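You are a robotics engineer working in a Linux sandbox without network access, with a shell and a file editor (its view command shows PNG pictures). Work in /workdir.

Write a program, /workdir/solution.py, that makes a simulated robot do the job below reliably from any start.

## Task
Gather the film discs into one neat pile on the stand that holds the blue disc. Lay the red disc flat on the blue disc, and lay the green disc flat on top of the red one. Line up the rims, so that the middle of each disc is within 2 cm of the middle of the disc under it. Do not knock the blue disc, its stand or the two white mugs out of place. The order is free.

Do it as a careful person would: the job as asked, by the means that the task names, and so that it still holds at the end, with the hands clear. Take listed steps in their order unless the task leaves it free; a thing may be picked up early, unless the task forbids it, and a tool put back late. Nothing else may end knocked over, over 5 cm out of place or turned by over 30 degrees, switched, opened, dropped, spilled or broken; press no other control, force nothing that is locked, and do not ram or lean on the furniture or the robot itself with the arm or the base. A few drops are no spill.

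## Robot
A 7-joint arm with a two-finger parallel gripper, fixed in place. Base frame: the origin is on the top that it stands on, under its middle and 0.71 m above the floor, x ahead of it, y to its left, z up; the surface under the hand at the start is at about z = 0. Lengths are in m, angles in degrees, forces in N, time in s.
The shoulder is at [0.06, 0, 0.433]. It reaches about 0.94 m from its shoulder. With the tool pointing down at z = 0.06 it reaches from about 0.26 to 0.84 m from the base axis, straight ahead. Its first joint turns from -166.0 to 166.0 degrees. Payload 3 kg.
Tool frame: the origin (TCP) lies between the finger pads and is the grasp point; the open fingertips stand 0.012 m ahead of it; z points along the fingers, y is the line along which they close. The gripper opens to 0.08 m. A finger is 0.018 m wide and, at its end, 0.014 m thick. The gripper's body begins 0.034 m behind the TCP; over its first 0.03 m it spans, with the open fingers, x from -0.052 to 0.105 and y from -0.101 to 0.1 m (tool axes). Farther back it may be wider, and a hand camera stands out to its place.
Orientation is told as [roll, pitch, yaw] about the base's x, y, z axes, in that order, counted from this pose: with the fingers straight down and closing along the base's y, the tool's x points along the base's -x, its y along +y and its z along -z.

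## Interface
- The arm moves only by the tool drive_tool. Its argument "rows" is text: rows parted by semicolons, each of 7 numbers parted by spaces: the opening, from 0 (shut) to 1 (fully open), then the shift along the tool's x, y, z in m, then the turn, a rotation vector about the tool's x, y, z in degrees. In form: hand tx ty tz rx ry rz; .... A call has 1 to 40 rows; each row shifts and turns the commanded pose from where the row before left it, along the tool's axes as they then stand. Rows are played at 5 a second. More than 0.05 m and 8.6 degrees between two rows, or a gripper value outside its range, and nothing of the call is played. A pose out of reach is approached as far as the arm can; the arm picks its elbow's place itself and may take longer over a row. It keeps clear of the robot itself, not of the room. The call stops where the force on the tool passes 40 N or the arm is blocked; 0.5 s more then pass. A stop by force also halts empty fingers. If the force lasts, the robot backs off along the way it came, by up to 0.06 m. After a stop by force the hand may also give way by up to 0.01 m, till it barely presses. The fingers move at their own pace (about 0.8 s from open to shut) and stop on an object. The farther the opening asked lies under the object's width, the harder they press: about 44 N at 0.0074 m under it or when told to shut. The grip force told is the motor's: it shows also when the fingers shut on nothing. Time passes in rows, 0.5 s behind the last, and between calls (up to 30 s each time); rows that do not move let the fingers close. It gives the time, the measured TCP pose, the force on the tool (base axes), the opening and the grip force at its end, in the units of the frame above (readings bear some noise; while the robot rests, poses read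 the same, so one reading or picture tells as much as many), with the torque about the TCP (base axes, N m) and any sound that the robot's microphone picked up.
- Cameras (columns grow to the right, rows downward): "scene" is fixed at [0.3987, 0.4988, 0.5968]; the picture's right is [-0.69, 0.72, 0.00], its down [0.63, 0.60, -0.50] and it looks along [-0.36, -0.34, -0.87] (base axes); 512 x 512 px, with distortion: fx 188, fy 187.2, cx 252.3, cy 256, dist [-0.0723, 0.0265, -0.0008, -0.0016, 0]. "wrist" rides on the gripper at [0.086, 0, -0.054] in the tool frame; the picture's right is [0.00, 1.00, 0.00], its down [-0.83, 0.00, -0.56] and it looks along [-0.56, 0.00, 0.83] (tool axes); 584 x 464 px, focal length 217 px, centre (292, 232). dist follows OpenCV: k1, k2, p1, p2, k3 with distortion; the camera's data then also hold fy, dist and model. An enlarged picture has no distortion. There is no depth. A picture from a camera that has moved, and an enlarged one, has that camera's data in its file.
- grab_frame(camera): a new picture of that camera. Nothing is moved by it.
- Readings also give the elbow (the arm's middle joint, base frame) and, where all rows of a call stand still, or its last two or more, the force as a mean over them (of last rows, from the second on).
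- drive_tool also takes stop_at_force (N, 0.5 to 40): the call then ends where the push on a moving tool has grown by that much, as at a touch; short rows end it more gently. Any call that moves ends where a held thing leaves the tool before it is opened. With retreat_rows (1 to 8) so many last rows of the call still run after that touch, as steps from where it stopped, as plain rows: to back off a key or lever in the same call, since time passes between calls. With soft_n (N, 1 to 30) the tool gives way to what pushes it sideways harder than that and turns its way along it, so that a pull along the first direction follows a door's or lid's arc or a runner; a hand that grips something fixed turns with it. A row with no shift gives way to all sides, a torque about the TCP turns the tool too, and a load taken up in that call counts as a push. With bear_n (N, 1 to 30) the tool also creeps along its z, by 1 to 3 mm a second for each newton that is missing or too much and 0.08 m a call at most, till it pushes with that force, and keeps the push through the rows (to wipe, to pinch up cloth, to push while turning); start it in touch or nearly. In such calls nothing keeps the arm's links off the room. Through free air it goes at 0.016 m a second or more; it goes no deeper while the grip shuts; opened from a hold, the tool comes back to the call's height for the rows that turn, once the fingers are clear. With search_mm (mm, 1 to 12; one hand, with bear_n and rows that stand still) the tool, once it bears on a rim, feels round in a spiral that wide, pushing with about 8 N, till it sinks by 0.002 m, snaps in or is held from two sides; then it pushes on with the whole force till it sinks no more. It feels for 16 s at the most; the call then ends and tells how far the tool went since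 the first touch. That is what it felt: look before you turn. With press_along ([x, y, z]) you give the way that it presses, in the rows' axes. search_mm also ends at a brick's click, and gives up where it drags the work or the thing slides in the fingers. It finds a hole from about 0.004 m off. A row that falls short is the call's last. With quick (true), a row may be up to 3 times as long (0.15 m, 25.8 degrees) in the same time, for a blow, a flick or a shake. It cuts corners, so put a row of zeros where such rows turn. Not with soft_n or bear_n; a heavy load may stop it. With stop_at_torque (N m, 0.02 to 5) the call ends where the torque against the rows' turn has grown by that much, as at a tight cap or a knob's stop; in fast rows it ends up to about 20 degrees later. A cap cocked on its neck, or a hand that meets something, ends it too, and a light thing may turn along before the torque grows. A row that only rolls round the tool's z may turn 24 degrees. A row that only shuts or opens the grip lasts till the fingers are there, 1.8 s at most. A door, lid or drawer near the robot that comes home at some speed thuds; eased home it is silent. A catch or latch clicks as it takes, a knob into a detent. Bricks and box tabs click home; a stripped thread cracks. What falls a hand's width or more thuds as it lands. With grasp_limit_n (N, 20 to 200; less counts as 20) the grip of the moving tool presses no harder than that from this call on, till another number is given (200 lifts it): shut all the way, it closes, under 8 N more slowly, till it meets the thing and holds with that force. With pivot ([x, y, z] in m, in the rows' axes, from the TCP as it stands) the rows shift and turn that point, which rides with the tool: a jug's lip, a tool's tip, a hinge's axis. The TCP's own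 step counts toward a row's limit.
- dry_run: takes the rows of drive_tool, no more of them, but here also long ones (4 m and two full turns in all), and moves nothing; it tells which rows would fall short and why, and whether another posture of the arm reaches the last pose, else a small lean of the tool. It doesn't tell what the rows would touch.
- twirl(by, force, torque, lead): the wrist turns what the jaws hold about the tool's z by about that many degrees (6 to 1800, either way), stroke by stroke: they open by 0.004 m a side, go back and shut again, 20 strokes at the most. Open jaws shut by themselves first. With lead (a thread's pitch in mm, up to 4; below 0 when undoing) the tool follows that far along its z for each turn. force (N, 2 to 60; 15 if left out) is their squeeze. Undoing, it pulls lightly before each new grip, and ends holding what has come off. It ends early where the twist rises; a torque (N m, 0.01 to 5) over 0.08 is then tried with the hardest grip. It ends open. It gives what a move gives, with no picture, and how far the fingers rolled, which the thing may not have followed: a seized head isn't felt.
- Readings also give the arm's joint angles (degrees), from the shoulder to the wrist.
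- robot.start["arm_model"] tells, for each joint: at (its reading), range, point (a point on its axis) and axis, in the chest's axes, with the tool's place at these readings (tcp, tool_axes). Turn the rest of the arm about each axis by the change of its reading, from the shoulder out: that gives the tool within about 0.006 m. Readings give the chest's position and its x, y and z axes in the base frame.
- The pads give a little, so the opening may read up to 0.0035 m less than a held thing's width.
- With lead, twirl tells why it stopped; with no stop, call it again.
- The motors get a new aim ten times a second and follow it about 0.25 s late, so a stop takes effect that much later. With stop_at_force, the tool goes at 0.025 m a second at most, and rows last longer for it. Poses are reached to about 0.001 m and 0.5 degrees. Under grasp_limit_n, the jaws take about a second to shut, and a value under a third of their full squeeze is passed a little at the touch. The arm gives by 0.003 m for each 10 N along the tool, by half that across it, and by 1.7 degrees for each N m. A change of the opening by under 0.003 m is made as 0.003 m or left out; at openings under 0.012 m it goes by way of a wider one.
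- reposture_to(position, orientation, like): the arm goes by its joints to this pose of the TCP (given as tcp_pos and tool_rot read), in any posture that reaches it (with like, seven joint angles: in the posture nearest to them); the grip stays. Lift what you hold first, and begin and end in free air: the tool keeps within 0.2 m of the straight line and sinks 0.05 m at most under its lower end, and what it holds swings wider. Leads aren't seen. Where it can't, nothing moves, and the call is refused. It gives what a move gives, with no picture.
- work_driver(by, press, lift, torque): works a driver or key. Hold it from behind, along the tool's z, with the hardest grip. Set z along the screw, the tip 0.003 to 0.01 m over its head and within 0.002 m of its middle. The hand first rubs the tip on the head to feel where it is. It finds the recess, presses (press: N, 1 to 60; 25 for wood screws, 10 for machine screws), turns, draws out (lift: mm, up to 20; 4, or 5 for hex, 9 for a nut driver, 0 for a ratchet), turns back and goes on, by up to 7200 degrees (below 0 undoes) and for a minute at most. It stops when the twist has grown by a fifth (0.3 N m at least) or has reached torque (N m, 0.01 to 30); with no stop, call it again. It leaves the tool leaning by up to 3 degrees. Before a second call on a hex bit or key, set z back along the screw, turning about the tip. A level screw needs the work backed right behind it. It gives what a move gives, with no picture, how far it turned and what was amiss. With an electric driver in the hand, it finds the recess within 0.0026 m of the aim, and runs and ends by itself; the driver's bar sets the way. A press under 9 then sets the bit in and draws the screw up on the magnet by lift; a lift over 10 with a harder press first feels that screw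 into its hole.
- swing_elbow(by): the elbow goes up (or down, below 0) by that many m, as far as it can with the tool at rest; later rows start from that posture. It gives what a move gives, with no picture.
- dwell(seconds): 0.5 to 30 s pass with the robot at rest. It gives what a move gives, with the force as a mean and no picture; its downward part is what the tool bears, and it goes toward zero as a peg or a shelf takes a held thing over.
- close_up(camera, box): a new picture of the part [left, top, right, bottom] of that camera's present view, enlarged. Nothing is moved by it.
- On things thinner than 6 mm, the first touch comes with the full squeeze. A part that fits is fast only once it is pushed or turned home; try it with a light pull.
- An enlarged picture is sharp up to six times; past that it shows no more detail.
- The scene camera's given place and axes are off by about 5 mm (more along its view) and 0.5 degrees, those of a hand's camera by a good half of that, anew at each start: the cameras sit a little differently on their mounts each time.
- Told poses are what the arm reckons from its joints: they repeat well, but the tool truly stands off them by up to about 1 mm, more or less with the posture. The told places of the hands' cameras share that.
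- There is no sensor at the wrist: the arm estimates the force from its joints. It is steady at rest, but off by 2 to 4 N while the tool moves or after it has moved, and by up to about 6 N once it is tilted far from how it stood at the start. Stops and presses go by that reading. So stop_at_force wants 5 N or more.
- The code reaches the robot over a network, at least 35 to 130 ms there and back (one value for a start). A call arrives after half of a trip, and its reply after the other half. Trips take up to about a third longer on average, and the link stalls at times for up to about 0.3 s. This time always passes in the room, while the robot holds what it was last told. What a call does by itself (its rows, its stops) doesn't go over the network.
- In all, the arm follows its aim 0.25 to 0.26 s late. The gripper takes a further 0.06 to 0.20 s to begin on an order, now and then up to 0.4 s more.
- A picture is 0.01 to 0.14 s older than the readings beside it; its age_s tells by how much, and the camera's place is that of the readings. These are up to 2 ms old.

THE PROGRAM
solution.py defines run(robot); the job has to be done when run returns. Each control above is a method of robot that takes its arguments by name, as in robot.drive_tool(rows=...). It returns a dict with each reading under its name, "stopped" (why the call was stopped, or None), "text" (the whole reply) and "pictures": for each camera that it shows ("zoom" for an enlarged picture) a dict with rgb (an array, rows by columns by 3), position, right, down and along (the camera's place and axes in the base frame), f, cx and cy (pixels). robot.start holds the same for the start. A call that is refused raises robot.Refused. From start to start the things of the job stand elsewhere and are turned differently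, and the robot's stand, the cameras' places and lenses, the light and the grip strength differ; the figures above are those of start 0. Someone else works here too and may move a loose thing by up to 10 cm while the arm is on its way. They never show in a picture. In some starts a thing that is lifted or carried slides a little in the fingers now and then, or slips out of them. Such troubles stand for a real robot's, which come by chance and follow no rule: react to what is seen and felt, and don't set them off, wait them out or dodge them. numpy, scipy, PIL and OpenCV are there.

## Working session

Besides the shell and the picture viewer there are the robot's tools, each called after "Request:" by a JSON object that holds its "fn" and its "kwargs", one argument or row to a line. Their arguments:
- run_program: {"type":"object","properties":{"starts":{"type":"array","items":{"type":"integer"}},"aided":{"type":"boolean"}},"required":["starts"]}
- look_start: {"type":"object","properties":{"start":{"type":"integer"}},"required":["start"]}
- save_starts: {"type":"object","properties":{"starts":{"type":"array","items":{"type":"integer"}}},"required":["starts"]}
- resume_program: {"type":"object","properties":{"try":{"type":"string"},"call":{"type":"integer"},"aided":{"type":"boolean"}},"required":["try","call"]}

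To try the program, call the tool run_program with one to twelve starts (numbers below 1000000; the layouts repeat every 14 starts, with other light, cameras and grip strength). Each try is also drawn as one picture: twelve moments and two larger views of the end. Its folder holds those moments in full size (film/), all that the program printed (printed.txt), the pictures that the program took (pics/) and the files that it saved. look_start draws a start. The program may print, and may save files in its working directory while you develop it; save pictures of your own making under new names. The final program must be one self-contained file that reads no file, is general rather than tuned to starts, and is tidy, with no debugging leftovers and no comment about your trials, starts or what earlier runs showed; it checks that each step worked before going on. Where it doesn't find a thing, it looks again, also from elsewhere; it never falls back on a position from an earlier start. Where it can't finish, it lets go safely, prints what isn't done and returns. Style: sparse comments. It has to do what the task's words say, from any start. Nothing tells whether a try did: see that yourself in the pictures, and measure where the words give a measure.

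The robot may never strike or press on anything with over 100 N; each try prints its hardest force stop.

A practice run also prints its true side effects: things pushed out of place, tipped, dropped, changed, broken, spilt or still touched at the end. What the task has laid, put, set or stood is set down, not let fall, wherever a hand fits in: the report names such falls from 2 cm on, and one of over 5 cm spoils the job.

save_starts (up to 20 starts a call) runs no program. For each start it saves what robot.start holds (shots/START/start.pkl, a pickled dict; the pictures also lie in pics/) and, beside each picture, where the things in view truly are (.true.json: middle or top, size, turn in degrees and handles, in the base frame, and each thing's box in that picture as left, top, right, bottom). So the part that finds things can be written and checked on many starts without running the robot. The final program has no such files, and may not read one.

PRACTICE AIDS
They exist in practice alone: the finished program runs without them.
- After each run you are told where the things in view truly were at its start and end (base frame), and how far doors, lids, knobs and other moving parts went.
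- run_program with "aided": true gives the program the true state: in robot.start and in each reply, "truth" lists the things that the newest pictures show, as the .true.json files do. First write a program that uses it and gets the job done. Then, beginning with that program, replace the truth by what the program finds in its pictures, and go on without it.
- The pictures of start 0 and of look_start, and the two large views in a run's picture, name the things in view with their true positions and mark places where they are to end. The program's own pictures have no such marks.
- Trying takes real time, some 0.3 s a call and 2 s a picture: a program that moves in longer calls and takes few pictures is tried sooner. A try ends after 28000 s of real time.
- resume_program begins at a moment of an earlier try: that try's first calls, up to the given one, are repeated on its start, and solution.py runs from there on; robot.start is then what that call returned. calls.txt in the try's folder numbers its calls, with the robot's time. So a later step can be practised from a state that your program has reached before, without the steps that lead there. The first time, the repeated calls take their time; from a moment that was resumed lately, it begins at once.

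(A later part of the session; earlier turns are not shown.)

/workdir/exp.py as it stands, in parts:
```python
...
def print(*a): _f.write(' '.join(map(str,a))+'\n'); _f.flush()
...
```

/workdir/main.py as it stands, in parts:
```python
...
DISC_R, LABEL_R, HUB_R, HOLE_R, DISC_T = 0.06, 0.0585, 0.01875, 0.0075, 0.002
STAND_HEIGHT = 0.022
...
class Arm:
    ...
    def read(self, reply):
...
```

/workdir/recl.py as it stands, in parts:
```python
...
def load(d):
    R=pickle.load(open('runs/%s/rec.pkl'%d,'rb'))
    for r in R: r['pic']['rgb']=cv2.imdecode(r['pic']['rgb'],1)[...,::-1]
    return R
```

```bash
cd /workdir; sed -n 460,900p main.py; cat drop.py
```

```text
        self.holding = False
        self.squeeze = 0.0
        self.read(robot.start)

    def read(self, reply):
        turn = Rotation.from_euler("xyz", reply["tool_rot"], degrees=True).as_matrix()
        self.pose = np.array(reply["tcp_pos"], float), turn @ TOOL_AT_REST
        self.joints = reply["joint angles"]
        force, parted = reply["grasp_force"], reply["grip_width"] > 0.00005
        # A disc can sink wholly into the pads, but the squeeze then stays higher than on nothing.
        self.holding = force > 8 and (parted or self.holding and force > 0.89 * self.squeeze)
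        if parted:
            self.squeeze = force

    def rows(self, poses, step, turn):
        rows = []
        position, axes = self.pose
        for goal, goal_axes in poses:
            spin = Rotation.from_matrix(axes.T @ goal_axes).as_rotvec()
            count = int(max(np.linalg.norm(goal - position) / step, np.degrees(np.linalg.norm(spin)) / turn)) + 1
            for _ in range(count):
                row = np.r_[self.opening, (goal - position) @ axes / count, np.degrees(spin) / count]
                rows.append(" ".join(f"{value:.5f}" for value in row))
                axes = axes @ Rotation.from_rotvec(spin / count).as_matrix()
            position, axes = goal, goal_axes
        return rows

    def play(self, rows, **options):
        for first in range(0, len(rows), 40):
            reply = self.robot.drive_tool(rows="; ".join(rows[first:first + 40]), **options)
            self.read(reply)
            if reply["stopped"] or "reach" in reply["text"] or "sound" in reply["text"] or "heard" in reply["text"]: log("!!", reply["text"].replace("\n", " | "))  # dbg
            self.reply = reply  # dbg
            if reply["stopped"]:
                raise Trouble(f"the arm was stopped ({reply['stopped']})")

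    def move(self, *poses, step=0.04, exact=True, **options):
        self.play(self.rows(poses, step, 7), **options)
        if exact and np.linalg.norm(self.pose[0] - poses[-1][0]) > 0.004:
            raise Trouble("a pose was out of reach")

    def shift(self, offset, step=0.002, **options):
        self.move(moved(self.pose, offset), step=step, **options)

    def grip(self, width, **options):
        self.opening = width / FULL_OPENING
        self.play([f"{self.opening:.4f} 0 0 0 0 0 0"] * (1 if width else 3), **options)

    def unwind(self):
        """Brings the elbow back up and the wrist straight, if they have wandered."""
        log("   joints", self.joints)  # dbg
        if max(abs(self.joints[2]), abs(self.joints[4])) > 40:
            position, axes = moved(neutral(self.pose[0]), 0.07 * UP)
            self.move((position, self.pose[1]), exact=False)
            angles = Rotation.from_matrix(axes @ TOOL_AT_REST).as_euler("xyz", degrees=True)
            with suppress(self.robot.Refused):
                self.read(self.robot.reposture_to(position=position.tolist(), orientation=angles.tolist(),
                                                  like=[float(bearing(position)), 20, 0, 110, 0, 50, -42]))
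                log("   joints now", self.joints)  # dbg

    def reaches(self, poses, spare=0.0):
        poses = [moved(pose, spare * level(bearing(pose[0]))) for pose in poses]
        return "short" not in self.robot.dry_run(rows="; ".join(self.rows(poses, 0.3, 45)))["text"]


# The job

class Job:
    def __init__(self, robot):
        self.arm = Arm(robot)
        self.eyes = Eyes(robot, self.arm.pose)
        self.mugs = {}
        self.pile = None
        self.off_spindle = np.zeros(3)
        self.tried = []
        self.way_back = None

    def probe(self, tag, heading=None):  # dbg
        if "truth" not in self.arm.robot.start or tag not in ("down", "out", "held"): return  # dbg
        self.ph = heading if heading is not None else self.ph  # dbg
        ts = self.arm.robot.grab_frame(camera="wrist")["truth"]  # dbg
        st = [np.array(t["centre"]) for t in ts if "stand" in t["name"]] or [self.spindle()]  # dbg
        ds = sorted([(np.array(t["centre"]), t["tilt"]) for t in ts if t["name"] == "film disc" and apart(np.array(t["centre"]), self.pile) < 0.05], key=lambda d: -d[0][2])  # dbg
        if ds and tag != "held": log("   probe %s %.0f/%.0f/%d|%s" % (tag[0], (ds[0][0] - st[0]) @ level(self.ph) * 1000, (ds[0][0] - st[0]) @ level(self.ph + 90) * 1000, ds[0][1], "%d" % ds[1][1] if len(ds) > 1 else "-"))  # dbg
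    def spindle(self):
        return self.pile - self.off_spindle

    def rise(self):
        """Goes up and points the fingers down."""
        position, axes = self.arm.pose
        high = np.r_[(position - 0.02 * axes[:, 2])[:2], max(position[2], 0.24)]
        self.arm.move((high, axes), neutral(high), exact=False)
        self.arm.unwind()

    def find(self, colour):
        """Looks for a disc from here, with the scene camera, and then from other places."""
        fit = self.eyes.spot(colour) or self.eyes.spot(colour, "scene")
        for heading, radius in ((50, 0.5), (85, 0.5), (85, 0.7), (50, 0.7), (15, 0.7), (15, 0.45), (-30, 0.5)):
            if fit is None:
                self.arm.move(above(radius * level(heading) + 0.18 * UP), exact=False)
                fit = self.eyes.spot(colour)
        if fit is None:
            raise Trouble(f"the {colour} disc was not found")
        return fit[0]

    def inspect(self, colour):
        """Measures a disc from above."""
        top = self.eyes.tops[colour]
        for _ in range(4):
            self.arm.move(above(np.r_[top[:2], max(top[2], 0.06)]), exact=False)
            fit = self.eyes.sight(colour, top)
            if fit and apart(fit[0], top) < 0.04:
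                return fit
            top = fit[0] if fit else self.find(colour)
        raise Trouble(f"the {colour} disc could not be measured")

    def lay_path(self, heading, side):
        pose = lay_pose(self.pile, heading, side, np.array([0, 0, GRASP_R]), 0)
        back = moved(pose, -0.04 * level(heading) - 0.01 * UP)
        return [moved(pose, 0.13 * UP), pose, back, moved(back, 0.15 * UP)]

    def lay_options(self, side):
        """(cost, heading) of the ways to come at the pile, the best first."""
        headings = [(swing, bearing(self.pile) + side * swing) for swing in range(15, 76, 10)]
        return sorted((crowding(self.lay_path(heading, side)[2], self.mugs.values()) + 0.0003 * abs(swing - 44),
                       heading) for swing, heading in headings)

    def plan(self, colour, top):
        """(heading, side) for taking and for laying that keep clear and are in reach, and poses between."""
        handles = handle_headings(self.eyes.last_view, top)
        others = [self.pile] + [place for name, place in self.mugs.items() if name != colour]
        turn = -1 if self.eyes.faces[colour] == BARE else 1
        options = []
        for side in (-1, 1):
            lays = self.lay_options(turn * side)[:3]
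            for swing in range(35, 76, 10):
                heading = bearing(top) + side * swing
                cost = crowding(pick_poses(top, heading, side)[2], others) + 0.0003 * abs(swing - 49)
                cost += 0.02 * (turn * side > 0) + 0.015 * self.tried.count((colour, side, swing))
                cost += any(level(handle) @ level(heading) < -0.8 for handle in handles)
                options += [(cost + more, side, swing, lay) for more, lay in lays]
        between = [neutral((top + self.pile) / 2)] if turn < 0 else []
        for cost, side, swing, lay in sorted(options):
            heading = bearing(top) + side * swing
            poses = pick_poses(top, heading, side)
            log("   option %.3f" % cost, side, "%.0f %.0f" % (heading - bearing(top), lay - bearing(self.pile)), handles)  # dbg
            if self.arm.reaches(poses + [moved(poses[-1], 0.11 * UP)] + between + self.lay_path(lay, turn * side)):
                self.tried.append((colour, side, swing))
                return (heading, side), (lay, turn * side), between
        raise Trouble(f"the {colour} disc is out of reach")

    def confirm(self, colour, top, tolerance):
        fit = self.eyes.sight(colour, top)
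        if fit is None or np.linalg.norm(fit[0] - top) > tolerance:
            raise Trouble(f"the {colour} disc was no longer in its place")
        return fit[0]

    def take(self, colour, top, heading, side):
        """Pinches the disc and lifts it. Gives its middle in the tool frame."""
        arm = self.arm
        arm.opening = PART_OPENING / FULL_OPENING
        for stage, step, tolerance in ((0, 0.04, 0.02), (1, 0.04, 0.02), (2, 0.04, None), (3, 0.015, 0.005)):
            grasp = pick_poses(top, heading, side)[stage]
            arm.move(grasp, step=step)
            if tolerance and self.eyes.faces[colour] != BARE:  # the bare face is a mirror from the side
                top = self.confirm(colour, top, tolerance)
        self.mugs[colour], self.way_back = top, (grasp, 0.11)
        arm.grip(0)
        self.eyes.moves[colour] += 1
        if not arm.holding:
            raise Trouble(f"the fingers missed the {colour} disc")
        position, axes = arm.pose
        arm.shift(0.11 * UP, step=0.02)
        return np.array([(top - position) @ axes[:, 0], 0, GRASP_R + 0.002])

    def sight_pile(self, under):
        """Measures the pile with a disc in the hand, from elsewhere too if need be."""
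        start = self.arm.pose
        for offset in ([0, 0, 0], [0, 0, 0.08], [-0.08, 0, 0.12], [0, -0.08, 0.12]):
            if any(offset):
                self.arm.move(moved(start, offset), exact=False)
            fit = self.eyes.sight(under, self.pile)
            if fit and tilt_of(fit[1]) < 3:
                self.pile = fit[0]
                return
        raise Trouble(f"the {under} disc was not found lying on the stand")

    def aim(self, under, heading, side, known):
        """Brings the disc's far edge down to just over the pile. Gives the heading and the disc's middle."""
        arm, held, stage = self.arm, known, 0
        for _ in range(12):
            gap, step = ((0.13, 0.04), (0.025, 0.02), (0.008, 0.005))[stage]
            pile, last = self.pile, held
            arm.move(lay_pose(pile, heading, side, held, gap), step=step)
            if not arm.holding:
                raise Trouble("the disc slipped out of the fingers")
            if stage < 2:
                self.sight_pile(under)
            if apart(self.pile, pile) > 0.03:
                ways = (way for _, way in self.lay_options(side) if arm.reaches(self.lay_path(way, side)))
                heading, stage = next(ways, heading), 0
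                continue
            if stage > 0:
                held, sure = self.eyes.held(known)
                known = held if sure else known
            if stage == 2 and np.linalg.norm(held - last) < 0.002:
                held = held + FAULT.get("held", 0)  # dbg
                arm.move(lay_pose(pile, heading, side, held, 0.003), step=step)
                return heading, held
            stage = min(stage + 1, 2)
        raise Trouble("the disc could not be lined up with the pile")

    def lower(self, colour, heading, held):
        """Lets the near edge down on the lower finger and draws the finger out. Gives the disc's offset."""
        arm, spindle, ahead, left = self.arm, self.spindle(), level(heading), level(heading + 90)
        self.probe("held", heading)  # dbg
        arm.grip(0.016)
        self.probe("loose")  # dbg
        arm.shift(-max(0.057 - held[2], 0) * arm.pose[1][:, 2])
        self.probe("back")  # dbg
        for width, tilt, edge in ((0.06, np.radians(16), LANDING), (0.08, np.radians(11), FAR_EDGE)):
            arm.grip(width)
            self.probe("open")  # dbg
            guess = spindle + (edge - DISC_R * np.cos(tilt)) * ahead + (DISC_R * np.sin(tilt) + DISC_T) * UP
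            fit = self.eyes.sight(colour, guess, np.sin(tilt) * ahead + np.cos(tilt) * UP)
            if fit and fit[1] @ ahead > 0.1:
                middle = fit[0] - DISC_T / 2 * fit[1] - spindle
                short, aside = FAR_EDGE - middle @ ahead - DISC_R * fit[1][2], middle @ left
                log("   short %.1f lateral %.1f tilt %.1f" % (short * 1000, aside * 1000, tilt_of(fit[1])))  # dbg
                push = np.clip(short, 0, 0.014) * ahead - np.clip(1.6 * aside, -0.008, 0.008) * left
                push *= FAULT.get("push", 1)  # dbg
                if np.linalg.norm(push) > 0.002:
                    arm.shift(push)
                    self.probe("push")  # dbg
        self.clear_rim(ahead)
        self.probe("out")  # dbg
        self.eyes.tops[colour] = spindle + DISC_T * UP
        fit = self.eyes.sight(colour, spindle + DISC_T * UP)
        threaded = fit and tilt_of(fit[1]) < 2 and apart(fit[0], spindle) < 0.004
        return (fit[0] - spindle) * [1, 1, 0] if threaded else np.zeros(3)

    def clear_rim(self, ahead):
        """Takes the lower finger down till the spindle holds the disc, then round the pile's rim and out."""
        position, axes = self.arm.pose
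        tip = position + axes @ [0, -np.sign(axes[2, 1]) * FULL_OPENING / 2, 0.012] - self.pile
        lowest = self.eyes.tops["blue"][2] + 0.008 - self.pile[2]  # any lower and the hand meets the table
        log("   tip %.1f %.1f" % (tip @ ahead * 1000, tip[2] * 1000))  # dbg
        for height, behind in ((0.0135, 0), (0.012, 0.056), (lowest, 0.056 + 0.55 * (0.012 - lowest))):
            shift = min(height - tip[2], 0) * UP - max(tip @ ahead + behind, 0) * ahead
            self.arm.move((position + shift, axes), step=0.002)
            self.probe("down")  # dbg
        self.arm.shift(-0.02 * ahead)

    def slide(self, strokes, **options):
        """Slides a disc with the shut fingers, by the first (pose, shift) that is in reach."""
        arm = self.arm
        for start, shift in strokes:
            way_in = [neutral(arm.pose[0]), moved(start, 0.12 * UP), moved(start, 0.02 * UP)]
            if arm.reaches(way_in + [start, moved(start, shift)], spare=0.015):
                break
        else:
            raise Trouble("the disc has fallen where the hand can't get at it")
        log("   nudge", options, start[0] * 1000, "lean %.0f" % tilt_of(-start[1][:, 2]), shift * 1000)  # dbg
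        arm.opening = 0
        arm.move(*way_in)
        with suppress(Trouble):
            arm.move(start, step=0.005, stop_at_force=12)
            arm.shift(shift, step=min(np.linalg.norm(shift) / 10, 0.005), stop_at_force=12, **options)
        back = moved(arm.pose, 0.012 * UP if options else 0.003 * UP - RUN_UP * unit(shift))
        arm.move(back, moved(back, 0.14 * UP), exact=False)
        arm.grip(FULL_OPENING)

    def nudge(self, top, normal):
        """Pushes a disc that rests on the spindle's tip by its rim, so that it drops over the spindle."""
        spindle = self.spindle()
        way = unit((spindle - top - 0.04 * normal) * [1, 1, 0])  # the spindle is uphill
        shift = (RUN_UP + max(apart(top, spindle), 0.005)) * way
        height = np.clip(lowest_edge(top, normal) - 0.003, spindle[2] - 0.015, spindle[2] - 0.007)
        self.slide((pose, shift) for pose in push_poses(top, way, height))

    def on_table(self, top):
        """Moves the last sighting along its line of sight to the height of a disc that lies on the table."""
        eye, height = self.eyes.last_view.pos, self.eyes.tops["blue"][2] - STAND_HEIGHT
        return eye + (top - eye) * (height - eye[2]) / (top[2] - eye[2])

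    def hook_options(self, top):
        """(cost, swing, side) of the ways to hook a disc at this place, the best first."""
        things = [self.pile, *self.mugs.values()]
        options = []
        for side, swing in product((-1, 1), range(0, -91, -30)):
            pose = hook_pose(top, swing, side)
            room = min(apart(pose[0] + side * 0.04 * pose[1][:, 1], thing) for thing in things)
            cost = crowding(pose, things, 0.155) + max(0.1 - room, 0) + 0.00005 * abs(swing + 25)
            options.append((cost, swing, side))
        return sorted(options)

    def make_room(self, top, normal):
        """Drags a fallen disc towards open table. One that leans is pushed, as pressing it would tip the pile."""
        mugs, flat = list(self.mugs.values()), tilt_of(normal) < 3
        touches = sorted(drag_poses(top), key=lambda pose: crowding(pose, mugs) - 0.1 * apart(pose[0], self.pile))
        strokes = []
        for way, distance in product(map(level, range(0, 360, 15)), (0.06, 0.11)):
            shifts, end = np.outer([0, 0.25, 0.5, 1], distance * way), top + distance * way
            if any(apart(top + shift, thing) < min(0.13, apart(top, thing)) - 0.001
                   for shift, thing in product(shifts, mugs + [self.pile])):
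                continue
            cost = self.hook_options(end)[0][0] + 0.1 * max(0.18 - apart(end, self.pile), 0)
            cost += 0.15 * abs(np.hypot(*end[:2]) - 0.55)
            for pose in touches[:20] if flat else push_poses(top, way, lowest_edge(top, normal) + 0.001):
                path = [moved(pose, shift) for shift in shifts]
                crowded = max(crowding(stop, mugs) for stop in path)
                if crowded < 0.012 and min(apart(stop[0], self.pile) for stop in path) > 0.09:
                    strokes.append((cost + crowded, (pose, shifts[-1])))
        strokes = [stroke for _, stroke in sorted(strokes, key=lambda item: item[0])[:60]]
        self.slide(strokes, **({"bear_n": 5} if flat else {}))

    def feel_for_hole(self, pose, side):
        """Dabs the finger across the hole, which is hardly wider, till it sinks in."""
        arm, highest = self.arm, -np.inf
        for aside in (0.003, 0, -0.0007, 0.0007, -0.0014, 0.0014, -0.0021, 0.0021, 0):
            spot = moved(pose, aside * pose[1][:, 1])
            arm.move(moved(spot, 0.008 * UP), step=0.005, exact=False)
            arm.move(moved(spot, -0.002 * UP), step=0.002, exact=False, stop_at_force=20)
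            height = (arm.pose[0] + arm.pose[1] @ hook_corner(side))[2]
            log("   depth %.1f:%.1f/%.0f" % ((arm.pose[0] + arm.pose[1] @ hook_corner(side) - pose[0] - pose[1] @ hook_corner(side)) @ pose[1][:, 1] * 1000, height * 1000, arm.reply["force"][2]))  # dbg
            if height < highest - 0.0008:
                return
            highest = max(highest, height)

    def fetch(self, colour, top, swing, side):
        """Lifts a disc off the table by its hole and rim and sets it back on its mug."""
        arm, pose = self.arm, hook_pose(top, swing, side)
        arm.opening = PART_OPENING / FULL_OPENING
        arm.move(neutral(arm.pose[0]), moved(pose, 0.14 * UP), exact=False)
        arm.move(moved(pose, 0.04 * UP), step=0.02)
        fit = self.eyes.sight(colour, top)  # the fingers may hide too much of it
        if fit and apart(fit[0], top) > 0.01:
            raise Trouble(f"the {colour} disc was no longer in its place")
        pose = hook_pose(self.on_table(fit[0]) if fit else top, swing, side)
        self.eyes.moves[colour] += 1
        arm.move(moved(pose, 0.008 * UP), step=0.005, stop_at_force=10)
        self.feel_for_hole(pose, side)
        self.way_back = hook_pose(self.mugs[colour], -25, side), 0.025
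        arm.grip(0.044, grasp_limit_n=20)
        log("   hooked", arm.reply["grip_width"], arm.reply["grasp_force"])  # dbg
        if not arm.holding:
            raise Trouble(f"the finger missed the hole of the {colour} disc")
        arm.shift(0.02 * UP, step=0.004, exact=False)
        self.let_go()

    def recover(self, colour, top, normal):
        """Fetches a fallen disc if it lies flat with room around it; if not, makes room."""
        ways = []
        if tilt_of(normal) < 3:
            top = self.on_table(top)
            ways = [(swing, side) for cost, swing, side in self.hook_options(top) if cost < 0.008]
        for way in sorted(ways, key=self.tried.count):
            pose = hook_pose(top, *way)
            log("   option hook", way)  # dbg
            if self.arm.reaches([neutral(self.arm.pose[0]), moved(pose, 0.14 * UP), pose], spare=0.02):
                self.tried.append(way)
                return self.fetch(colour, top, *way)
        self.make_room(top, normal)

    def let_go(self):
        """Sets a disc that is held back on its mug, opens the hand and backs off."""
        arm = self.arm
        if arm.holding:
            pose, clearance = self.way_back
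            over = moved(pose, clearance * UP)
            with suppress(Trouble):
                arm.move(moved(arm.pose, max(over[0][2] - arm.pose[0][2], 0) * UP), over, step=0.015, exact=False)
        if arm.holding:
            with suppress(Trouble):
                arm.move(moved(pose, 0.001 * UP), step=0.005, stop_at_force=10)
        if arm.opening * FULL_OPENING < PART_OPENING:
            arm.grip(PART_OPENING, grasp_limit_n=200)
        if arm.pose[0][2] < 0.16:
            arm.shift(-0.03 * arm.pose[1][:, 2], step=0.01, exact=False)

    def transfer(self, colour, under, top):
        """Brings a disc from its mug to the pile, label up. Gives its offset from the spindle."""
        pick, (heading, side), between = self.plan(colour, top)
        held = self.take(colour, top, *pick)
        if between:
            self.arm.move(*between)
            self.eyes.faces[colour] = colour
            self.way_back = pick_poses(top, 2 * bearing(top) - pick[0], side)[-1], 0.11
        return self.lower(colour, *self.aim(under, heading, side, held))

    def pile_up(self, colour, under):
        """Looks where the disc is and does what that calls for, till it lies flat on the pile."""
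        offset, troubles = np.zeros(3), []
        for steps_left in range(14, -1, -1):
            top, normal = self.inspect(colour)
            height = top[2] - self.pile[2] - DISC_T
            log("inspect", colour, "height %.1f tilt %.1f apart %.1f" % (height * 1000, tilt_of(normal), apart(top, self.pile) * 1000), self.eyes.faces[colour], self.arm.reply["clock"])  # dbg
            if apart(top, self.pile) < 0.02 and tilt_of(normal) < 2.5 and abs(height) < 0.004:
                self.pile, self.off_spindle = top, offset
                return
            if not steps_left:
                break
            try:
                if tilt_of(normal) < 5 and height > 0.04:
                    offset = self.transfer(colour, under, top)
                elif apart(top, self.pile) < 0.055:
                    self.nudge(top, normal)
                else:
                    self.recover(colour, top, normal)
            except Trouble as trouble:
                log("TROUBLE", trouble)  # dbg
                troubles.append(str(trouble))
                if troubles.count(str(trouble)) == 4:
                    raise
                self.let_go()
            self.rise()
        raise Trouble(f"the {colour} disc does not lie flat on the pile")

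    def survey(self):
        self.mugs = {colour: self.find(colour) for colour in ("red", "green")}
        self.find("blue")
        self.pile = self.inspect("blue")[0]


def run(robot):
    job = Job(robot)
    to_do = [("red", "blue"), ("green", "red")]
    try:
        job.survey()
        while to_do:
            job.pile_up(*to_do[0])
            to_do.pop(0)
        print("The red and the green disc lie flat on the blue one.")
    except (Trouble, robot.Refused) as trouble:
        print("Not done:", " and ".join(f"the {a} disc on the {b} one" for a, b in to_do), f"({trouble}).")
        for step in (job.let_go, job.rise):
            try:
                step()
            except (Trouble, robot.Refused) as trouble:
                print(f"While letting go: {trouble}.")
    finally:  # dbg

_play, _take = Arm.play, Job.take
DROP = {}
def take(self, colour, *a):
    held = _take(self, colour, *a)
    rng = np.random.default_rng(int(self.arm.robot.start["tcp_pos"][2] * 1e4) + int(self.arm.robot.start["pictures"]["wrist"]["rgb"].sum()))
    if not DROP and colour == ("red", "green")[rng.integers(2)]:
        DROP.update(at=rng.uniform(0.0, 1.0))
    return held
def play(self, rows, **options):
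    if DROP.get("at") is not None:
        k = int(DROP["at"] * len(rows))
        DROP["at"] = None
        log("FAULT drop at row", k, "of", len(rows))
        rows = rows[:k] + ["0.16 " + r.split(" ", 1)[1] for r in rows[k:k + 3]]
        try:
            _play(self, rows, **options)
        except Trouble:
            pass
        self.grip(0)
        raise Trouble("dropped")
    _play(self, rows, **options)
Arm.play, Job.take = play, take
```

```bash
cd /workdir; for s in 9 1; do echo "== $s"; grep -E "saw|^inspect|FAULT" runs/053_start$s/log.txt | cut -c1-200 | head -14; done; ls runs/053_start9; tail -20 runs/053_start9/printed.txt | cut -c1-300
```

```text
== 9
   saw red scene [ 63.7 794.6 101.9] tilt 0.3 (120, 40) mount [0. 0. 0.] ('err', array([5.7, 4.6, 4.9]), 0)
   saw green wrist [548.8 300.1 103.8] tilt 0.1 (120, 40) mount [-0.  0. -0.] ('err', array([-2.2,  3.1,  6.8]), 0)
   saw blue wrist [473.1 589.1  30.3] tilt 0.1 (120, 3) mount [ 0. -0. -0.] ('err', array([-0.9,  2.1,  6.3]), 0)
   saw blue wrist [473.7 586.9  31.4] tilt 0.0 (120, 40) mount [-1.5  0.3  0.2] ('err', array([-0.3, -0.1,  7.4]), 0)
   saw red wrist [ 59.1 789.3 104.2] tilt 0.1 (120, 40) mount [-1.5  0.3  0.2] ('err', array([ 1.1, -0.7,  7.2]), 0)
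inspect red height 70.8 tilt 0.1 apart 461.4 red 7.0
   saw red wrist [ 59.3 788.4  99.3] tilt 0.2 (120, 32) mount [-1.9 -2.8  3.3] ('err', array([ 1.3, -1.6,  2.3]), 0)
   saw red wrist [ 58.8 789.5  97.7] tilt 0.1 (120, 40) mount [-1.5 -3.   5.2] ('err', array([ 0.8, -0.5,  0.7]), 0)
   saw red wrist [ 59.2 790.   97.6] tilt 0.1 (119, 40) mount [-1.8 -3.1  5.3] ('err', array([ 1.2, -0. ,  0.6]), 0)
FAULT drop at row 4 of 12
   saw bare wrist [275.3 735.3   2. ] tilt 0.5 (120, 28) mount [-1.8 -3.1  5.3]
   saw bare wrist [275.7 735.2   2. ] tilt 0.2 (120, 24) mount [-1.8 -3.1  5.3]
inspect red height -31.4 tilt 0.2 apart 247.4 bare 33.6
   saw bare wrist [275.5 736.1   2.3] tilt 0.4 (111, 25) mount [-1.8 -3.1  5.3]
== 1
   saw red scene [ 37.7 748.1 109.7] tilt 0.5 (120, 22) mount [0. 0. 0.] ('err', array([-0.3,  8.1, 12.7]), 0)
   saw green wrist [513.8 260.  100.1] tilt 0.1 (67, 0) mount [-0.  0.  0.] ('err', array([-2.2, -2. ,  3.1]), 0)
   saw blue wrist [437.2 548.7  27.7] tilt 0.1 (120, 29) mount [ 0.  0. -0.] ('err', array([-0.8, -3.3,  3.7]), 0)
   saw blue wrist [437.7 551.1  27.9] tilt 0.2 (120, 40) mount [2.  0.1 0. ] ('err', array([-0.3, -0.9,  3.9]), 0)
   saw red wrist [ 37.1 738.6 100.5] tilt 0.2 (120, 40) mount [2.1 0.1 0.1] ('err', array([-0.9, -1.4,  3.5]), 0)
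inspect red height 70.5 tilt 0.2 apart 442.3 red 5.6
   saw red wrist [ 37.3 738.9  97.6] tilt 0.2 (120, 22) mount [ 1.6 -1.   1.9] ('err', array([-0.7, -1.1,  0.6]), 0)
   saw red wrist [ 37.3 738.8  97.9] tilt 0.2 (120, 21) mount [ 1.7 -1.1  1.9] ('err', array([-0.7, -1.2,  0.9]), 0)
   saw red wrist [ 37.8 739.1  98. ] tilt 0.1 (118, 40) mount [ 1.3 -0.9  1.8] ('err', array([-0.2, -0.9,  1. ]), 0)
FAULT drop at row 8 of 11
   saw bare scene [463.8 463.3  21.2] tilt 14.5 (101, 29) mount [0. 0. 0.] ('err', array([-3.2,  6.3,  5.2]), 166)
   saw bare wrist [466.3 456.6  15.8] tilt 14.4 (112, 33) mount [ 1.3 -0.9  1.8] ('err', array([-0.7, -0.4, -0.2]), 166)
inspect red height -14.1 tilt 14.4 apart 98.7 bare 32.4
   saw bare wrist [379.9 463.8  16.9] tilt 14.1 (109, 17) mount [ 1.3 -0.9  1.8] ('err', array([-0.1, -1.2,  1.9]), 167)
calls.txt
film
film.png
log.txt
pics
printed.txt
rec.pkl
solution.py
Not done: the red disc on the blue one and the green disc on the red one (the finger missed the hole of the red disc).
```

```bash
cd /workdir; diff main_v6.py main.py; tail -12 main.py
```

```text
23a24
> STAND_HEIGHT = 0.022
610,611c611,612
<     def confirm(self, colour, top, tolerance, normal=UP):
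<         fit = self.eyes.sight(colour, top, normal)
---
>     def confirm(self, colour, top, tolerance):
>         fit = self.eyes.sight(colour, top)
738a740,744
>     def on_table(self, top):
>         """Moves the last sighting along its line of sight to the height of a disc that lies on the table."""
>         eye, height = self.eyes.last_view.pos, self.eyes.tops["blue"][2] - STAND_HEIGHT
>         return eye + (top - eye) * (height - eye[2]) / (top[2] - eye[2])
> 
746c752,753
<             options.append((crowding(pose, things, 0.155) + max(0.1 - room, 0) + 0.00005 * abs(swing + 25), swing, side))
---
>             cost = crowding(pose, things, 0.155) + max(0.1 - room, 0) + 0.00005 * abs(swing + 25)
>             options.append((cost, swing, side))
775c782
<             arm.move(moved(spot, -0.0015 * UP), step=0.002, exact=False)
---
>             arm.move(moved(spot, -0.002 * UP), step=0.002, exact=False, stop_at_force=20)
791c798
<         pose = hook_pose(fit[0] if fit else top, swing, side)
---
>         pose = hook_pose(self.on_table(fit[0]) if fit else top, swing, side)
805,810c812,821
<         for cost, swing, side in self.hook_options(top):
<             pose = hook_pose(top, swing, side)
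<             way_in = [neutral(self.arm.pose[0]), moved(pose, 0.14 * UP), pose]
<             if cost < 0.008 or (cost, swing, side) == self.hook_options(top)[0]: log("   option %.3f hook" % cost, side, swing)  # dbg
<             if cost < 0.008 and tilt_of(normal) < 3 and self.arm.reaches(way_in, spare=0.02):
<                 return self.fetch(colour, top, swing, side)
---
>         ways = []
>         if tilt_of(normal) < 3:
>             top = self.on_table(top)
>             ways = [(swing, side) for cost, swing, side in self.hook_options(top) if cost < 0.008]
>         for way in sorted(ways, key=self.tried.count):
>             pose = hook_pose(top, *way)
>             log("   option hook", way)  # dbg
>             if self.arm.reaches([neutral(self.arm.pose[0]), moved(pose, 0.14 * UP), pose], spare=0.02):
>                 self.tried.append(way)
>                 return self.fetch(colour, top, *way)
            job.pile_up(*to_do[0])
            to_do.pop(0)
        print("The red and the green disc lie flat on the blue one.")
    except (Trouble, robot.Refused) as trouble:
        print("Not done:", " and ".join(f"the {a} disc on the {b} one" for a, b in to_do), f"({trouble}).")
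        for step in (job.let_go, job.rise):
            try:
                step()
            except (Trouble, robot.Refused) as trouble:
                print(f"While letting go: {trouble}.")
    finally:  # dbg
        pickle.dump([dict(r, pic=dict(r["pic"], rgb=cv2.imencode(".jpg", r["pic"]["rgb"][..., ::-1], [1, 97, cv2.IMWRITE_JPEG_SAMPLING_FACTOR, cv2.IMWRITE_JPEG_SAMPLING_FACTOR_444])[1])) for r in REC], open("rec.pkl", "wb"))  # dbg
```

```bash
cd /workdir; python - <<'E'
import json,glob
import numpy as np
rows=[]
for f in sorted(glob.glob('shots/*/**/*scene*.true.json',recursive=True)):
    d=json.load(open(f))
    things=d if isinstance(d,list) else d.get('things',d)
    st=[t for t in things if 'stand' in t['name']]
    ds=sorted(t['centre'][2] for t in things if t['name']=='film disc')
    rows.append((round(ds[0],4), tuple(round(v,4) for v in (st[0]['centre'][2],st[0]['size'][2])) if st else None))
from collections import Counter
print(len(rows),Counter(rows))
E
cp main.py main_v7.py
python - <<'E'
s=open('/workdir/main.py').read()
s=s.replace("STAND_HEIGHT = 0.022\n","")
old='''        eye, height = self.eyes.last_view.pos, self.eyes.tops["blue"][2] - STAND_HEIGHT
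        return eye + (top - eye) * (height - eye[2]) / (top[2] - eye[2])
'''
new='''        eye = self.eyes.last_view.pos
        return eye + (top - eye) * (DISC_T - eye[2]) / (top[2] - eye[2])
'''
assert old in s
open('/workdir/main.py','w').write(s.replace(old,new))
E
cat main.py drop.py > solution.py; python -m py_compile solution.py && echo ok
```

```text
14 Counter({(0.023, None): 10, (0.023, (0.017, 0.034)): 4})
ok
```

Request:
{"fn": "run_program", "kwargs": {
  "starts": [1,9,13,6,7,8,10,11]
}}

```text
start 1: the program ran to its end; ended at 276 s after 259 calls; force stops 0; side effects: none; picture: runs/054_start1/film.png
truly, at the start (base frame, m): film disc middle [0.038, 0.74, 0.096], turned -45.0 degrees; film disc middle [0.438, 0.552, 0.023], turned -45.0 degrees; film disc middle [0.516, 0.262, 0.096], turned -45.0 degrees; first disc stand middle [0.438, 0.552, 0.017], turned -45.0 degrees; mug middle [0.529, 0.274, 0.048], turned 45.0 degrees; mug middle [0.051, 0.752, 0.048], turned 45.0 degrees
truly, at the end (base frame, m): film disc middle [0.439, 0.551, 0.024], turned 36.0 degrees; film disc middle [0.438, 0.55, 0.023], turned 40.0 degrees; film disc middle [0.44, 0.551, 0.026], turned -17.0 degrees; first disc stand middle [0.438, 0.551, 0.017], turned -45.0 degrees; mug middle [0.529, 0.274, 0.048], turned 45.0 degrees
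The red and the green disc lie flat on the blue one.

start 9: the program ran to its end; ended at 172 s after 166 calls; force stops 0; side effects: none; picture: runs/054_start9/film.png
truly, at the start (base frame, m): film disc middle [0.058, 0.79, 0.096], turned -45.0 degrees; film disc middle [0.474, 0.587, 0.023], turned -45.0 degrees; film disc middle [0.551, 0.297, 0.096], turned -45.0 degrees
truly, at the end (base frame, m): film disc middle [0.475, 0.587, 0.024], turned -137.0 degrees; film disc middle [0.474, 0.587, 0.023], turned -45.0 degrees; film disc middle [0.475, 0.588, 0.026], turned -21.0 degrees; first disc stand middle [0.473, 0.587, 0.017], turned -45.0 degrees; mug middle [0.564, 0.31, 0.048], turned 45.0 degrees
The red and the green disc lie flat on the blue one.

start 13: the program ran to its end; ended at 216 s after 204 calls; force stops 0; side effects: none; picture: runs/054_start13/film.png
truly, at the start (base frame, m): film disc middle [0.092, 0.587, 0.096], turned -45.0 degrees; film disc middle [0.438, 0.552, 0.023], turned -45.0 degrees; film disc middle [0.516, 0.262, 0.096], turned -45.0 degrees; mug middle [0.104, 0.6, 0.048], turned 45.0 degrees
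truly, at the end (base frame, m): film disc middle [0.439, 0.553, 0.024], turned -69.0 degrees; film disc middle [0.438, 0.552, 0.023], turned -45.0 degrees; film disc middle [0.438, 0.552, 0.026], turned 123.0 degrees; first disc stand middle [0.438, 0.552, 0.017], turned -45.0 degrees; mug middle [0.53, 0.274, 0.048], turned 45.0 degrees; mug middle [0.104, 0.6, 0.048], turned 45.0 degrees
The red and the green disc lie flat on the blue one.

start 6: the program ran to its end; ended at 216 s after 414 calls; force stops 3, the hardest at 40 N; side effects: disc tipped; picture: runs/054_start6/film.png
truly, at the start (base frame, m): film disc middle [0.269, 0.579, 0.096], turned -45.0 degrees; film disc middle [0.509, 0.552, 0.023], turned -45.0 degrees; film disc middle [0.587, 0.262, 0.096], turned -45.0 degrees; mug middle [0.282, 0.592, 0.048], turned 45.0 degrees
truly, at the end (base frame, m): 
Not done: the green disc on the red one (the disc has fallen where the hand can't get at it).

start 7: the program ran to its end; ended at 61 s after 196 calls; force stops 0; side effects: disc tipped; disc was dropped, not set down; disc doesn't lie flat; film disc was let fall 18 cm into its place; picture: runs/054_start7/film.png
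truly, at the start (base frame, m): film disc middle [0.224, 0.79, 0.096], turned -45.0 degrees; film disc middle [0.473, 0.658, 0.023], turned -45.0 degrees; film disc middle [0.551, 0.368, 0.096], turned -45.0 degrees
truly, at the end (base frame, m): film disc middle [0.52, 0.75, 0.014], turned -47.0 degrees; film disc middle [0.475, 0.658, 0.023], turned -53.0 degrees; film disc middle [0.551, 0.368, 0.096], turned -45.0 degrees; first disc stand middle [0.474, 0.658, 0.017], turned -45.0 degrees; mug middle [0.564, 0.381, 0.048], turned 45.0 degrees; mug middle [0.236, 0.803, 0.048], turned 45.0 degrees
Not done: the red disc on the blue one and the green disc on the red one (the disc has fallen where the hand can't get at it).

start 8: the program ran to its end; ended at 143 s after 386 calls; force stops 1, the hardest at 40 N; side effects: disc tipped; disc was dropped, not set down; film disc was let fall 16 cm into its place; picture: runs/054_start8/film.png
truly, at the start (base frame, m): film disc middle [0.246, 0.603, 0.096], turned -45.0 degrees; film disc middle [0.474, 0.587, 0.023], turned -45.0 degrees; film disc middle [0.551, 0.297, 0.096], turned -45.0 degrees; mug middle [0.564, 0.31, 0.048], turned 45.0 degrees
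truly, at the end (base frame, m): film disc middle [0.475, 0.584, 0.024], turned -54.0 degrees; film disc middle [0.475, 0.585, 0.023], turned -55.0 degrees; film disc middle [0.599, 0.582, 0.001], turned -131.0 degrees; first disc stand middle [0.474, 0.586, 0.017], turned -45.0 degrees; mug middle [0.564, 0.31, 0.048], turned 45.0 degrees; mug middle [0.258, 0.615, 0.048], turned 45.0 degrees
Not done: the green disc on the red one (the disc has fallen where the hand can't get at it).

start 10: the program ran to its end; ended at 199 s after 196 calls; force stops 0; side effects: disc was dropped, not set down; film disc was let fall 10 cm into its place; picture: runs/054_start10/film.png
truly, at the start (base frame, m): film disc middle [0.036, 0.812, 0.096], turned -45.0 degrees; film disc middle [0.474, 0.587, 0.023], turned -45.0 degrees; film disc middle [0.551, 0.297, 0.096], turned -45.0 degrees; mug middle [0.564, 0.31, 0.048], turned 45.0 degrees; first disc stand middle [0.474, 0.587, 0.017], turned -45.0 degrees
truly, at the end (base frame, m): film disc middle [0.475, 0.587, 0.024], turned -30.0 degrees; film disc middle [0.475, 0.587, 0.023], turned -44.0 degrees; film disc middle [0.476, 0.586, 0.026], turned -20.0 degrees; first disc stand middle [0.474, 0.587, 0.017], turned -45.0 degrees; mug middle [0.564, 0.31, 0.048], turned 45.0 degrees
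The red and the green disc lie flat on the blue one.

start 11: the program ran to its end; ended at 197 s after 206 calls; force stops 0; side effects: none; picture: runs/054_start11/film.png
truly, at the start (base frame, m): film disc middle [0.155, 0.65, 0.096], turned -45.0 degrees; film disc middle [0.474, 0.587, 0.023], turned -45.0 degrees; film disc middle [0.552, 0.297, 0.096], turned -45.0 degrees; first disc stand middle [0.474, 0.587, 0.017], turned -45.0 degrees; mug middle [0.168, 0.662, 0.048], turned 45.0 degrees; mug middle [0.564, 0.31, 0.048], turned 45.0 degrees
truly, at the end (base frame, m): film disc middle [0.476, 0.587, 0.024], turned 164.0 degrees; film disc middle [0.475, 0.587, 0.023], turned -45.0 degrees; film disc middle [0.475, 0.587, 0.026], turned -10.0 degrees; first disc stand middle [0.474, 0.587, 0.017], turned -45.0 degrees; mug middle [0.564, 0.31, 0.048], turned 45.0 degrees; mug middle [0.168, 0.662, 0.048], turned 45.0 degrees
The red and the green disc lie flat on the blue one.
```

```bash
cd /workdir; for s in 6 8 7; do echo "== $s"; grep -E "^inspect|TROUBLE|FAULT|nudge|hook|!!|depth|joints now" runs/054_start$s/log.txt | cut -c1-330 | head -40; done
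```

```text
== 6
inspect red height 70.4 tilt 0.2 apart 240.1 red 5.6
inspect red height 0.3 tilt 0.0 apart 0.4 red 41.8
inspect green height 69.1 tilt 0.0 apart 299.9 green 44.2
FAULT drop at row 6 of 7
TROUBLE dropped
inspect green height -10.2 tilt 15.9 apart 89.1 bare 72.4
   nudge {} [557.7 443.   14.2] lean 12 [55.  95.3  0. ]
!! clock: 82.5 | tcp_pos: [0.5632, 0.4534, 0.0143] | tool_rot: [-0.1, 12.1, -136.0] | force: [-0.1, 2.1, 1.5] | torque: [-0.3, -0.07, -0.06] | grip_width: 0.0 | grasp_force: 23.2 | joint angles: [20.7, 64.7, 19.9, 91.5, -48.7, 19.5, -150.8] | elbow: [0.3481, 0.1389, 0.4979] | joints allow a turn about the tool's z of: [340.0, -6
inspect green height -10.6 tilt 15.7 apart 91.2 bare 92.8
   nudge {} [561.5 446.8  14. ] lean 12 [55.  95.3  0. ]
!! clock: 102.5 | tcp_pos: [0.5642, 0.451, 0.014] | tool_rot: [0.0, 11.7, -135.6] | force: [-0.2, 0.4, 0.8] | torque: [-0.32, -0.14, 0.05] | grip_width: 0.0 | grasp_force: 0.1 | joint angles: [17.8, 65.8, 23.1, 91.0, -53.4, 21.7, -149.2] | elbow: [0.354, 0.1282, 0.494] | joints allow a turn about the tool's z of: [340.0, -60.0] 
inspect green height -10.5 tilt 15.6 apart 91.3 bare 113.0
   nudge {} [561.6 446.7  14.2] lean 12 [55.  95.3  0. ]
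!! clock: 123.3 | tcp_pos: [0.5713, 0.4642, 0.0142] | tool_rot: [0.1, 11.5, -135.7] | force: [0.1, 1.3, 0.1] | torque: [-0.06, 0.02, -0.04] | grip_width: 0.0004 | grasp_force: 0.1 | joint angles: [16.6, 68.5, 26.5, 86.9, -55.4, 25.4, -149.2] | elbow: [0.357, 0.1269, 0.48] | joints allow a turn about the tool's z of: [330.0, -60.
inspect green height -10.8 tilt 15.6 apart 95.7 bare 133.4
   nudge {} [568.1 453.   14. ] lean 12 [55.  95.3  0. ]
!! clock: 145.1 | tcp_pos: [0.5951, 0.5019, 0.0142] | tool_rot: [-0.3, 11.9, -135.9] | force: [0.0, 0.9, -0.6] | torque: [-0.29, -0.06, 0.02] | grip_width: 0.0 | grasp_force: 0.1 | joint angles: [18.8, 75.2, 30.0, 74.5, -53.3, 31.4, -153.7] | elbow: [0.353, 0.1431, 0.445] | joints allow a turn about the tool's z of: [320.0, -60.
inspect green height -10.3 tilt 14.3 apart 105.9 bare 156.5
   nudge {} [586.9 643.8  17.1] lean 34 [  28.5 -106.3    0. ]
inspect green height -27.2 tilt 0.4 apart 132.8 bare 182.5
TROUBLE the disc has fallen where the hand can't get at it
inspect green height -27.1 tilt 0.3 apart 132.9 bare 191.5
TROUBLE the disc has fallen where the hand can't get at it
inspect green height -27.0 tilt 0.3 apart 133.1 bare 200.5
TROUBLE the disc has fallen where the hand can't get at it
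inspect green height -27.4 tilt 0.4 apart 132.9 bare 209.4
TROUBLE the disc has fallen where the hand can't get at it
== 8
inspect red height 70.8 tilt 0.1 apart 228.5 red 6.8
inspect red height -0.1 tilt 0.0 apart 0.5 red 42.2
inspect green height 69.3 tilt 0.2 apart 300.6 green 44.5
FAULT drop at row 4 of 7
TROUBLE dropped
inspect green height -10.8 tilt 15.0 apart 95.1 bare 69.5
   nudge {} [551.1 518.1  15.6] lean 24 [ 28.5 106.3   0. ]
!! clock: 80.1 | tcp_pos: [0.5562, 0.5398, 0.015] | tool_rot: [-0.1, 24.2, -130.4] | force: [-0.1, 2.2, 0.0] | torque: [-0.19, -0.18, -0.16] | grip_width: 0.0003 | grasp_force: 0.1 | joint angles: [23.9, 73.5, 23.6, 78.9, -67.6, 14.2, -139.0] | elbow: [0.3431, 0.1621, 0.45] | joints allow a turn about the tool's z of: [340.0, -7
inspect green height -11.2 tilt 14.2 apart 100.0 bare 91.0
   nudge {} [528.7 673.   16.4] lean 34 [ 55.  -95.3   0. ]
inspect green height -27.6 tilt 0.3 apart 125.5 bare 115.6
TROUBLE the disc has fallen where the hand can't get at it
inspect green height -27.6 tilt 0.3 apart 125.3 bare 123.0
TROUBLE the disc has fallen where the hand can't get at it
inspect green height -27.5 tilt 0.3 apart 125.2 bare 130.2
TROUBLE the disc has fallen where the hand can't get at it
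inspect green height -27.2 tilt 0.3 apart 125.3 bare 137.4
TROUBLE the disc has fallen where the hand can't get at it
== 7
inspect red height 70.4 tilt 0.1 apart 281.4 red 6.8
FAULT drop at row 5 of 7
!! clock: 19.8 | tcp_pos: [0.426, 0.6454, 0.217] | tool_rot: [-60.9, -0.2, 103.1] | force: [1.1, 0.5, 2.2] | torque: [-0.02, 0.22, 0.0] | grip_width: 0.0127 | grasp_force: 0.0 | joint angles: [66.8, 44.0, 0.2, 94.8, -95.6, 45.2, 41.6] | elbow: [0.17, 0.256, 0.603] | joints allow a turn about the tool's z of: [70.0, -250.0] | che
TROUBLE dropped
!! clock: 30.1 | tcp_pos: [0.3885, 0.7373, 0.2433] | tool_rot: [0.2, 0.0, 66.5] | force: [1.2, 0.7, 1.0] | torque: [-0.12, -0.03, 0.0] | grip_width: 0.0601 | grasp_force: 0.0 | joint angles: [62.7, 73.4, 11.3, 28.4, -10.8, 78.7, 1.5] | elbow: [0.195, 0.297, 0.446] | out of reach, approached as far as the arm can: row 5 (row 5: t
inspect red height -18.9 tilt 13.0 apart 105.0 bare 30.1
TROUBLE the disc has fallen where the hand can't get at it
!! clock: 38.4 | tcp_pos: [0.4632, 0.6984, 0.2385] | tool_rot: [0.1, 0.1, 70.8] | force: [1.3, 0.2, 1.2] | torque: [-0.01, 0.02, -0.04] | grip_width: 0.0601 | grasp_force: 0.1 | joint angles: [57.1, 75.6, 11.4, 25.0, -11.1, 80.0, -8.9] | elbow: [0.2241, 0.2831, 0.4329] | out of reach, approached as far as the arm can: row 7 (row
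inspect red height -18.7 tilt 13.2 apart 105.0 bare 38.4
TROUBLE the disc has fallen where the hand can't get at it
!! clock: 46.4 | tcp_pos: [0.4784, 0.6895, 0.2377] | tool_rot: [-0.2, 0.2, 69.1] | force: [-0.2, 0.2, 0.6] | torque: [0.02, -0.21, -0.01] | grip_width: 0.0601 | grasp_force: 0.0 | joint angles: [57.0, 73.8, 6.4, 28.1, -6.5, 78.5, -9.0] | elbow: [0.23, 0.2788, 0.4429] | out of reach, approached as far as the arm can: row 6 (row 6
inspect red height -18.3 tilt 13.2 apart 105.1 bare 46.4
TROUBLE the disc has fallen where the hand can't get at it
!! clock: 54.5 | tcp_pos: [0.4802, 0.689, 0.2384] | tool_rot: [-0.4, 0.0, 68.7] | force: [0.1, -0.6, 0.7] | torque: [0.05, -0.13, -0.03] | grip_width: 0.0601 | grasp_force: 0.1 | joint angles: [57.3, 72.5, 4.6, 30.3, -4.9, 77.2, -8.9] | elbow: [0.2311, 0.2781, 0.4499] | out of reach, approached as far as the arm can: row 6 (row 
inspect red height -18.5 tilt 13.1 apart 105.0 bare 54.5
TROUBLE the disc has fallen where the hand can't get at it
```

View /workdir/runs/054_start8/film.png

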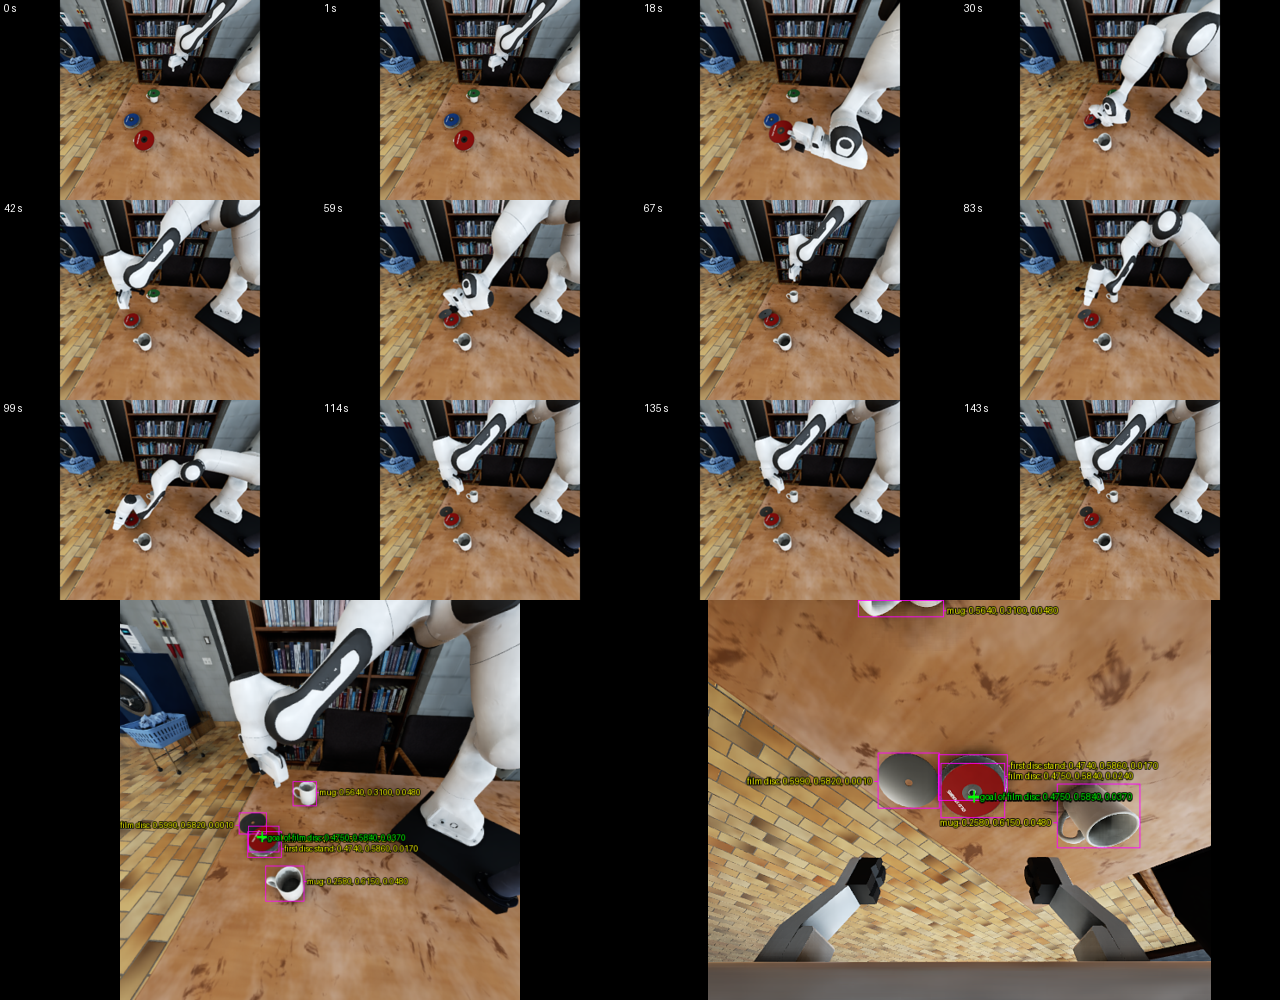

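```bash
cd /workdir; for s in 6 8; do grep -E "^!!" runs/054_start$s/log.txt | sed -E 's/joint angles.*chest axes[^|]*\|//' | cut -c1-420; done; grep -n "lowest_edge" main.py
```

```text
!! clock: 82.5 | tcp_pos: [0.5632, 0.4534, 0.0143] | tool_rot: [-0.1, 12.1, -136.0] | force: [-0.1, 2.1, 1.5] | torque: [-0.3, -0.07, -0.06] | grip_width: 0.0 | grasp_force: 23.2 |  stopped in row 4: the force on the tool changed by as much as was asked; the commanded pose now lies on the row's line, as far along as the tool got
!! clock: 102.5 | tcp_pos: [0.5642, 0.451, 0.014] | tool_rot: [0.0, 11.7, -135.6] | force: [-0.2, 0.4, 0.8] | torque: [-0.32, -0.14, 0.05] | grip_width: 0.0 | grasp_force: 0.1 |  stops so far: 1, the hardest at 40 N | stopped in row 3: the force on the tool passed its limit at 40 N (the readings are from after the stop); the commanded pose is now the measured one
!! clock: 123.3 | tcp_pos: [0.5713, 0.4642, 0.0142] | tool_rot: [0.1, 11.5, -135.7] | force: [0.1, 1.3, 0.1] | torque: [-0.06, 0.02, -0.04] | grip_width: 0.0004 | grasp_force: 0.1 |  stops so far: 2, the hardest at 40 N | stopped in row 6: the force on the tool passed its limit at 40 N (the readings are from after the stop); the commanded pose is now the measured one
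!! clock: 145.1 | tcp_pos: [0.5951, 0.5019, 0.0142] | tool_rot: [-0.3, 11.9, -135.9] | force: [0.0, 0.9, -0.6] | torque: [-0.29, -0.06, 0.02] | grip_width: 0.0 | grasp_force: 0.1 |  stops so far: 3, the hardest at 40 N | stopped in row 13: the force on the tool passed its limit at 40 N (the readings are from after the stop); the commanded pose is now the measured one
!! clock: 80.1 | tcp_pos: [0.5562, 0.5398, 0.015] | tool_rot: [-0.1, 24.2, -130.4] | force: [-0.1, 2.2, 0.0] | torque: [-0.19, -0.18, -0.16] | grip_width: 0.0003 | grasp_force: 0.1 |  stops so far: 1, the hardest at 40 N | stopped in row 7: the force on the tool passed its limit at 40 N (the readings are from after the stop); the commanded pose is now the measured one
64:def lowest_edge(top, normal):
736:        height = np.clip(lowest_edge(top, normal) - 0.003, spindle[2] - 0.015, spindle[2] - 0.007)
767:            for pose in touches[:20] if flat else push_poses(top, way, lowest_edge(top, normal) + 0.001):
```

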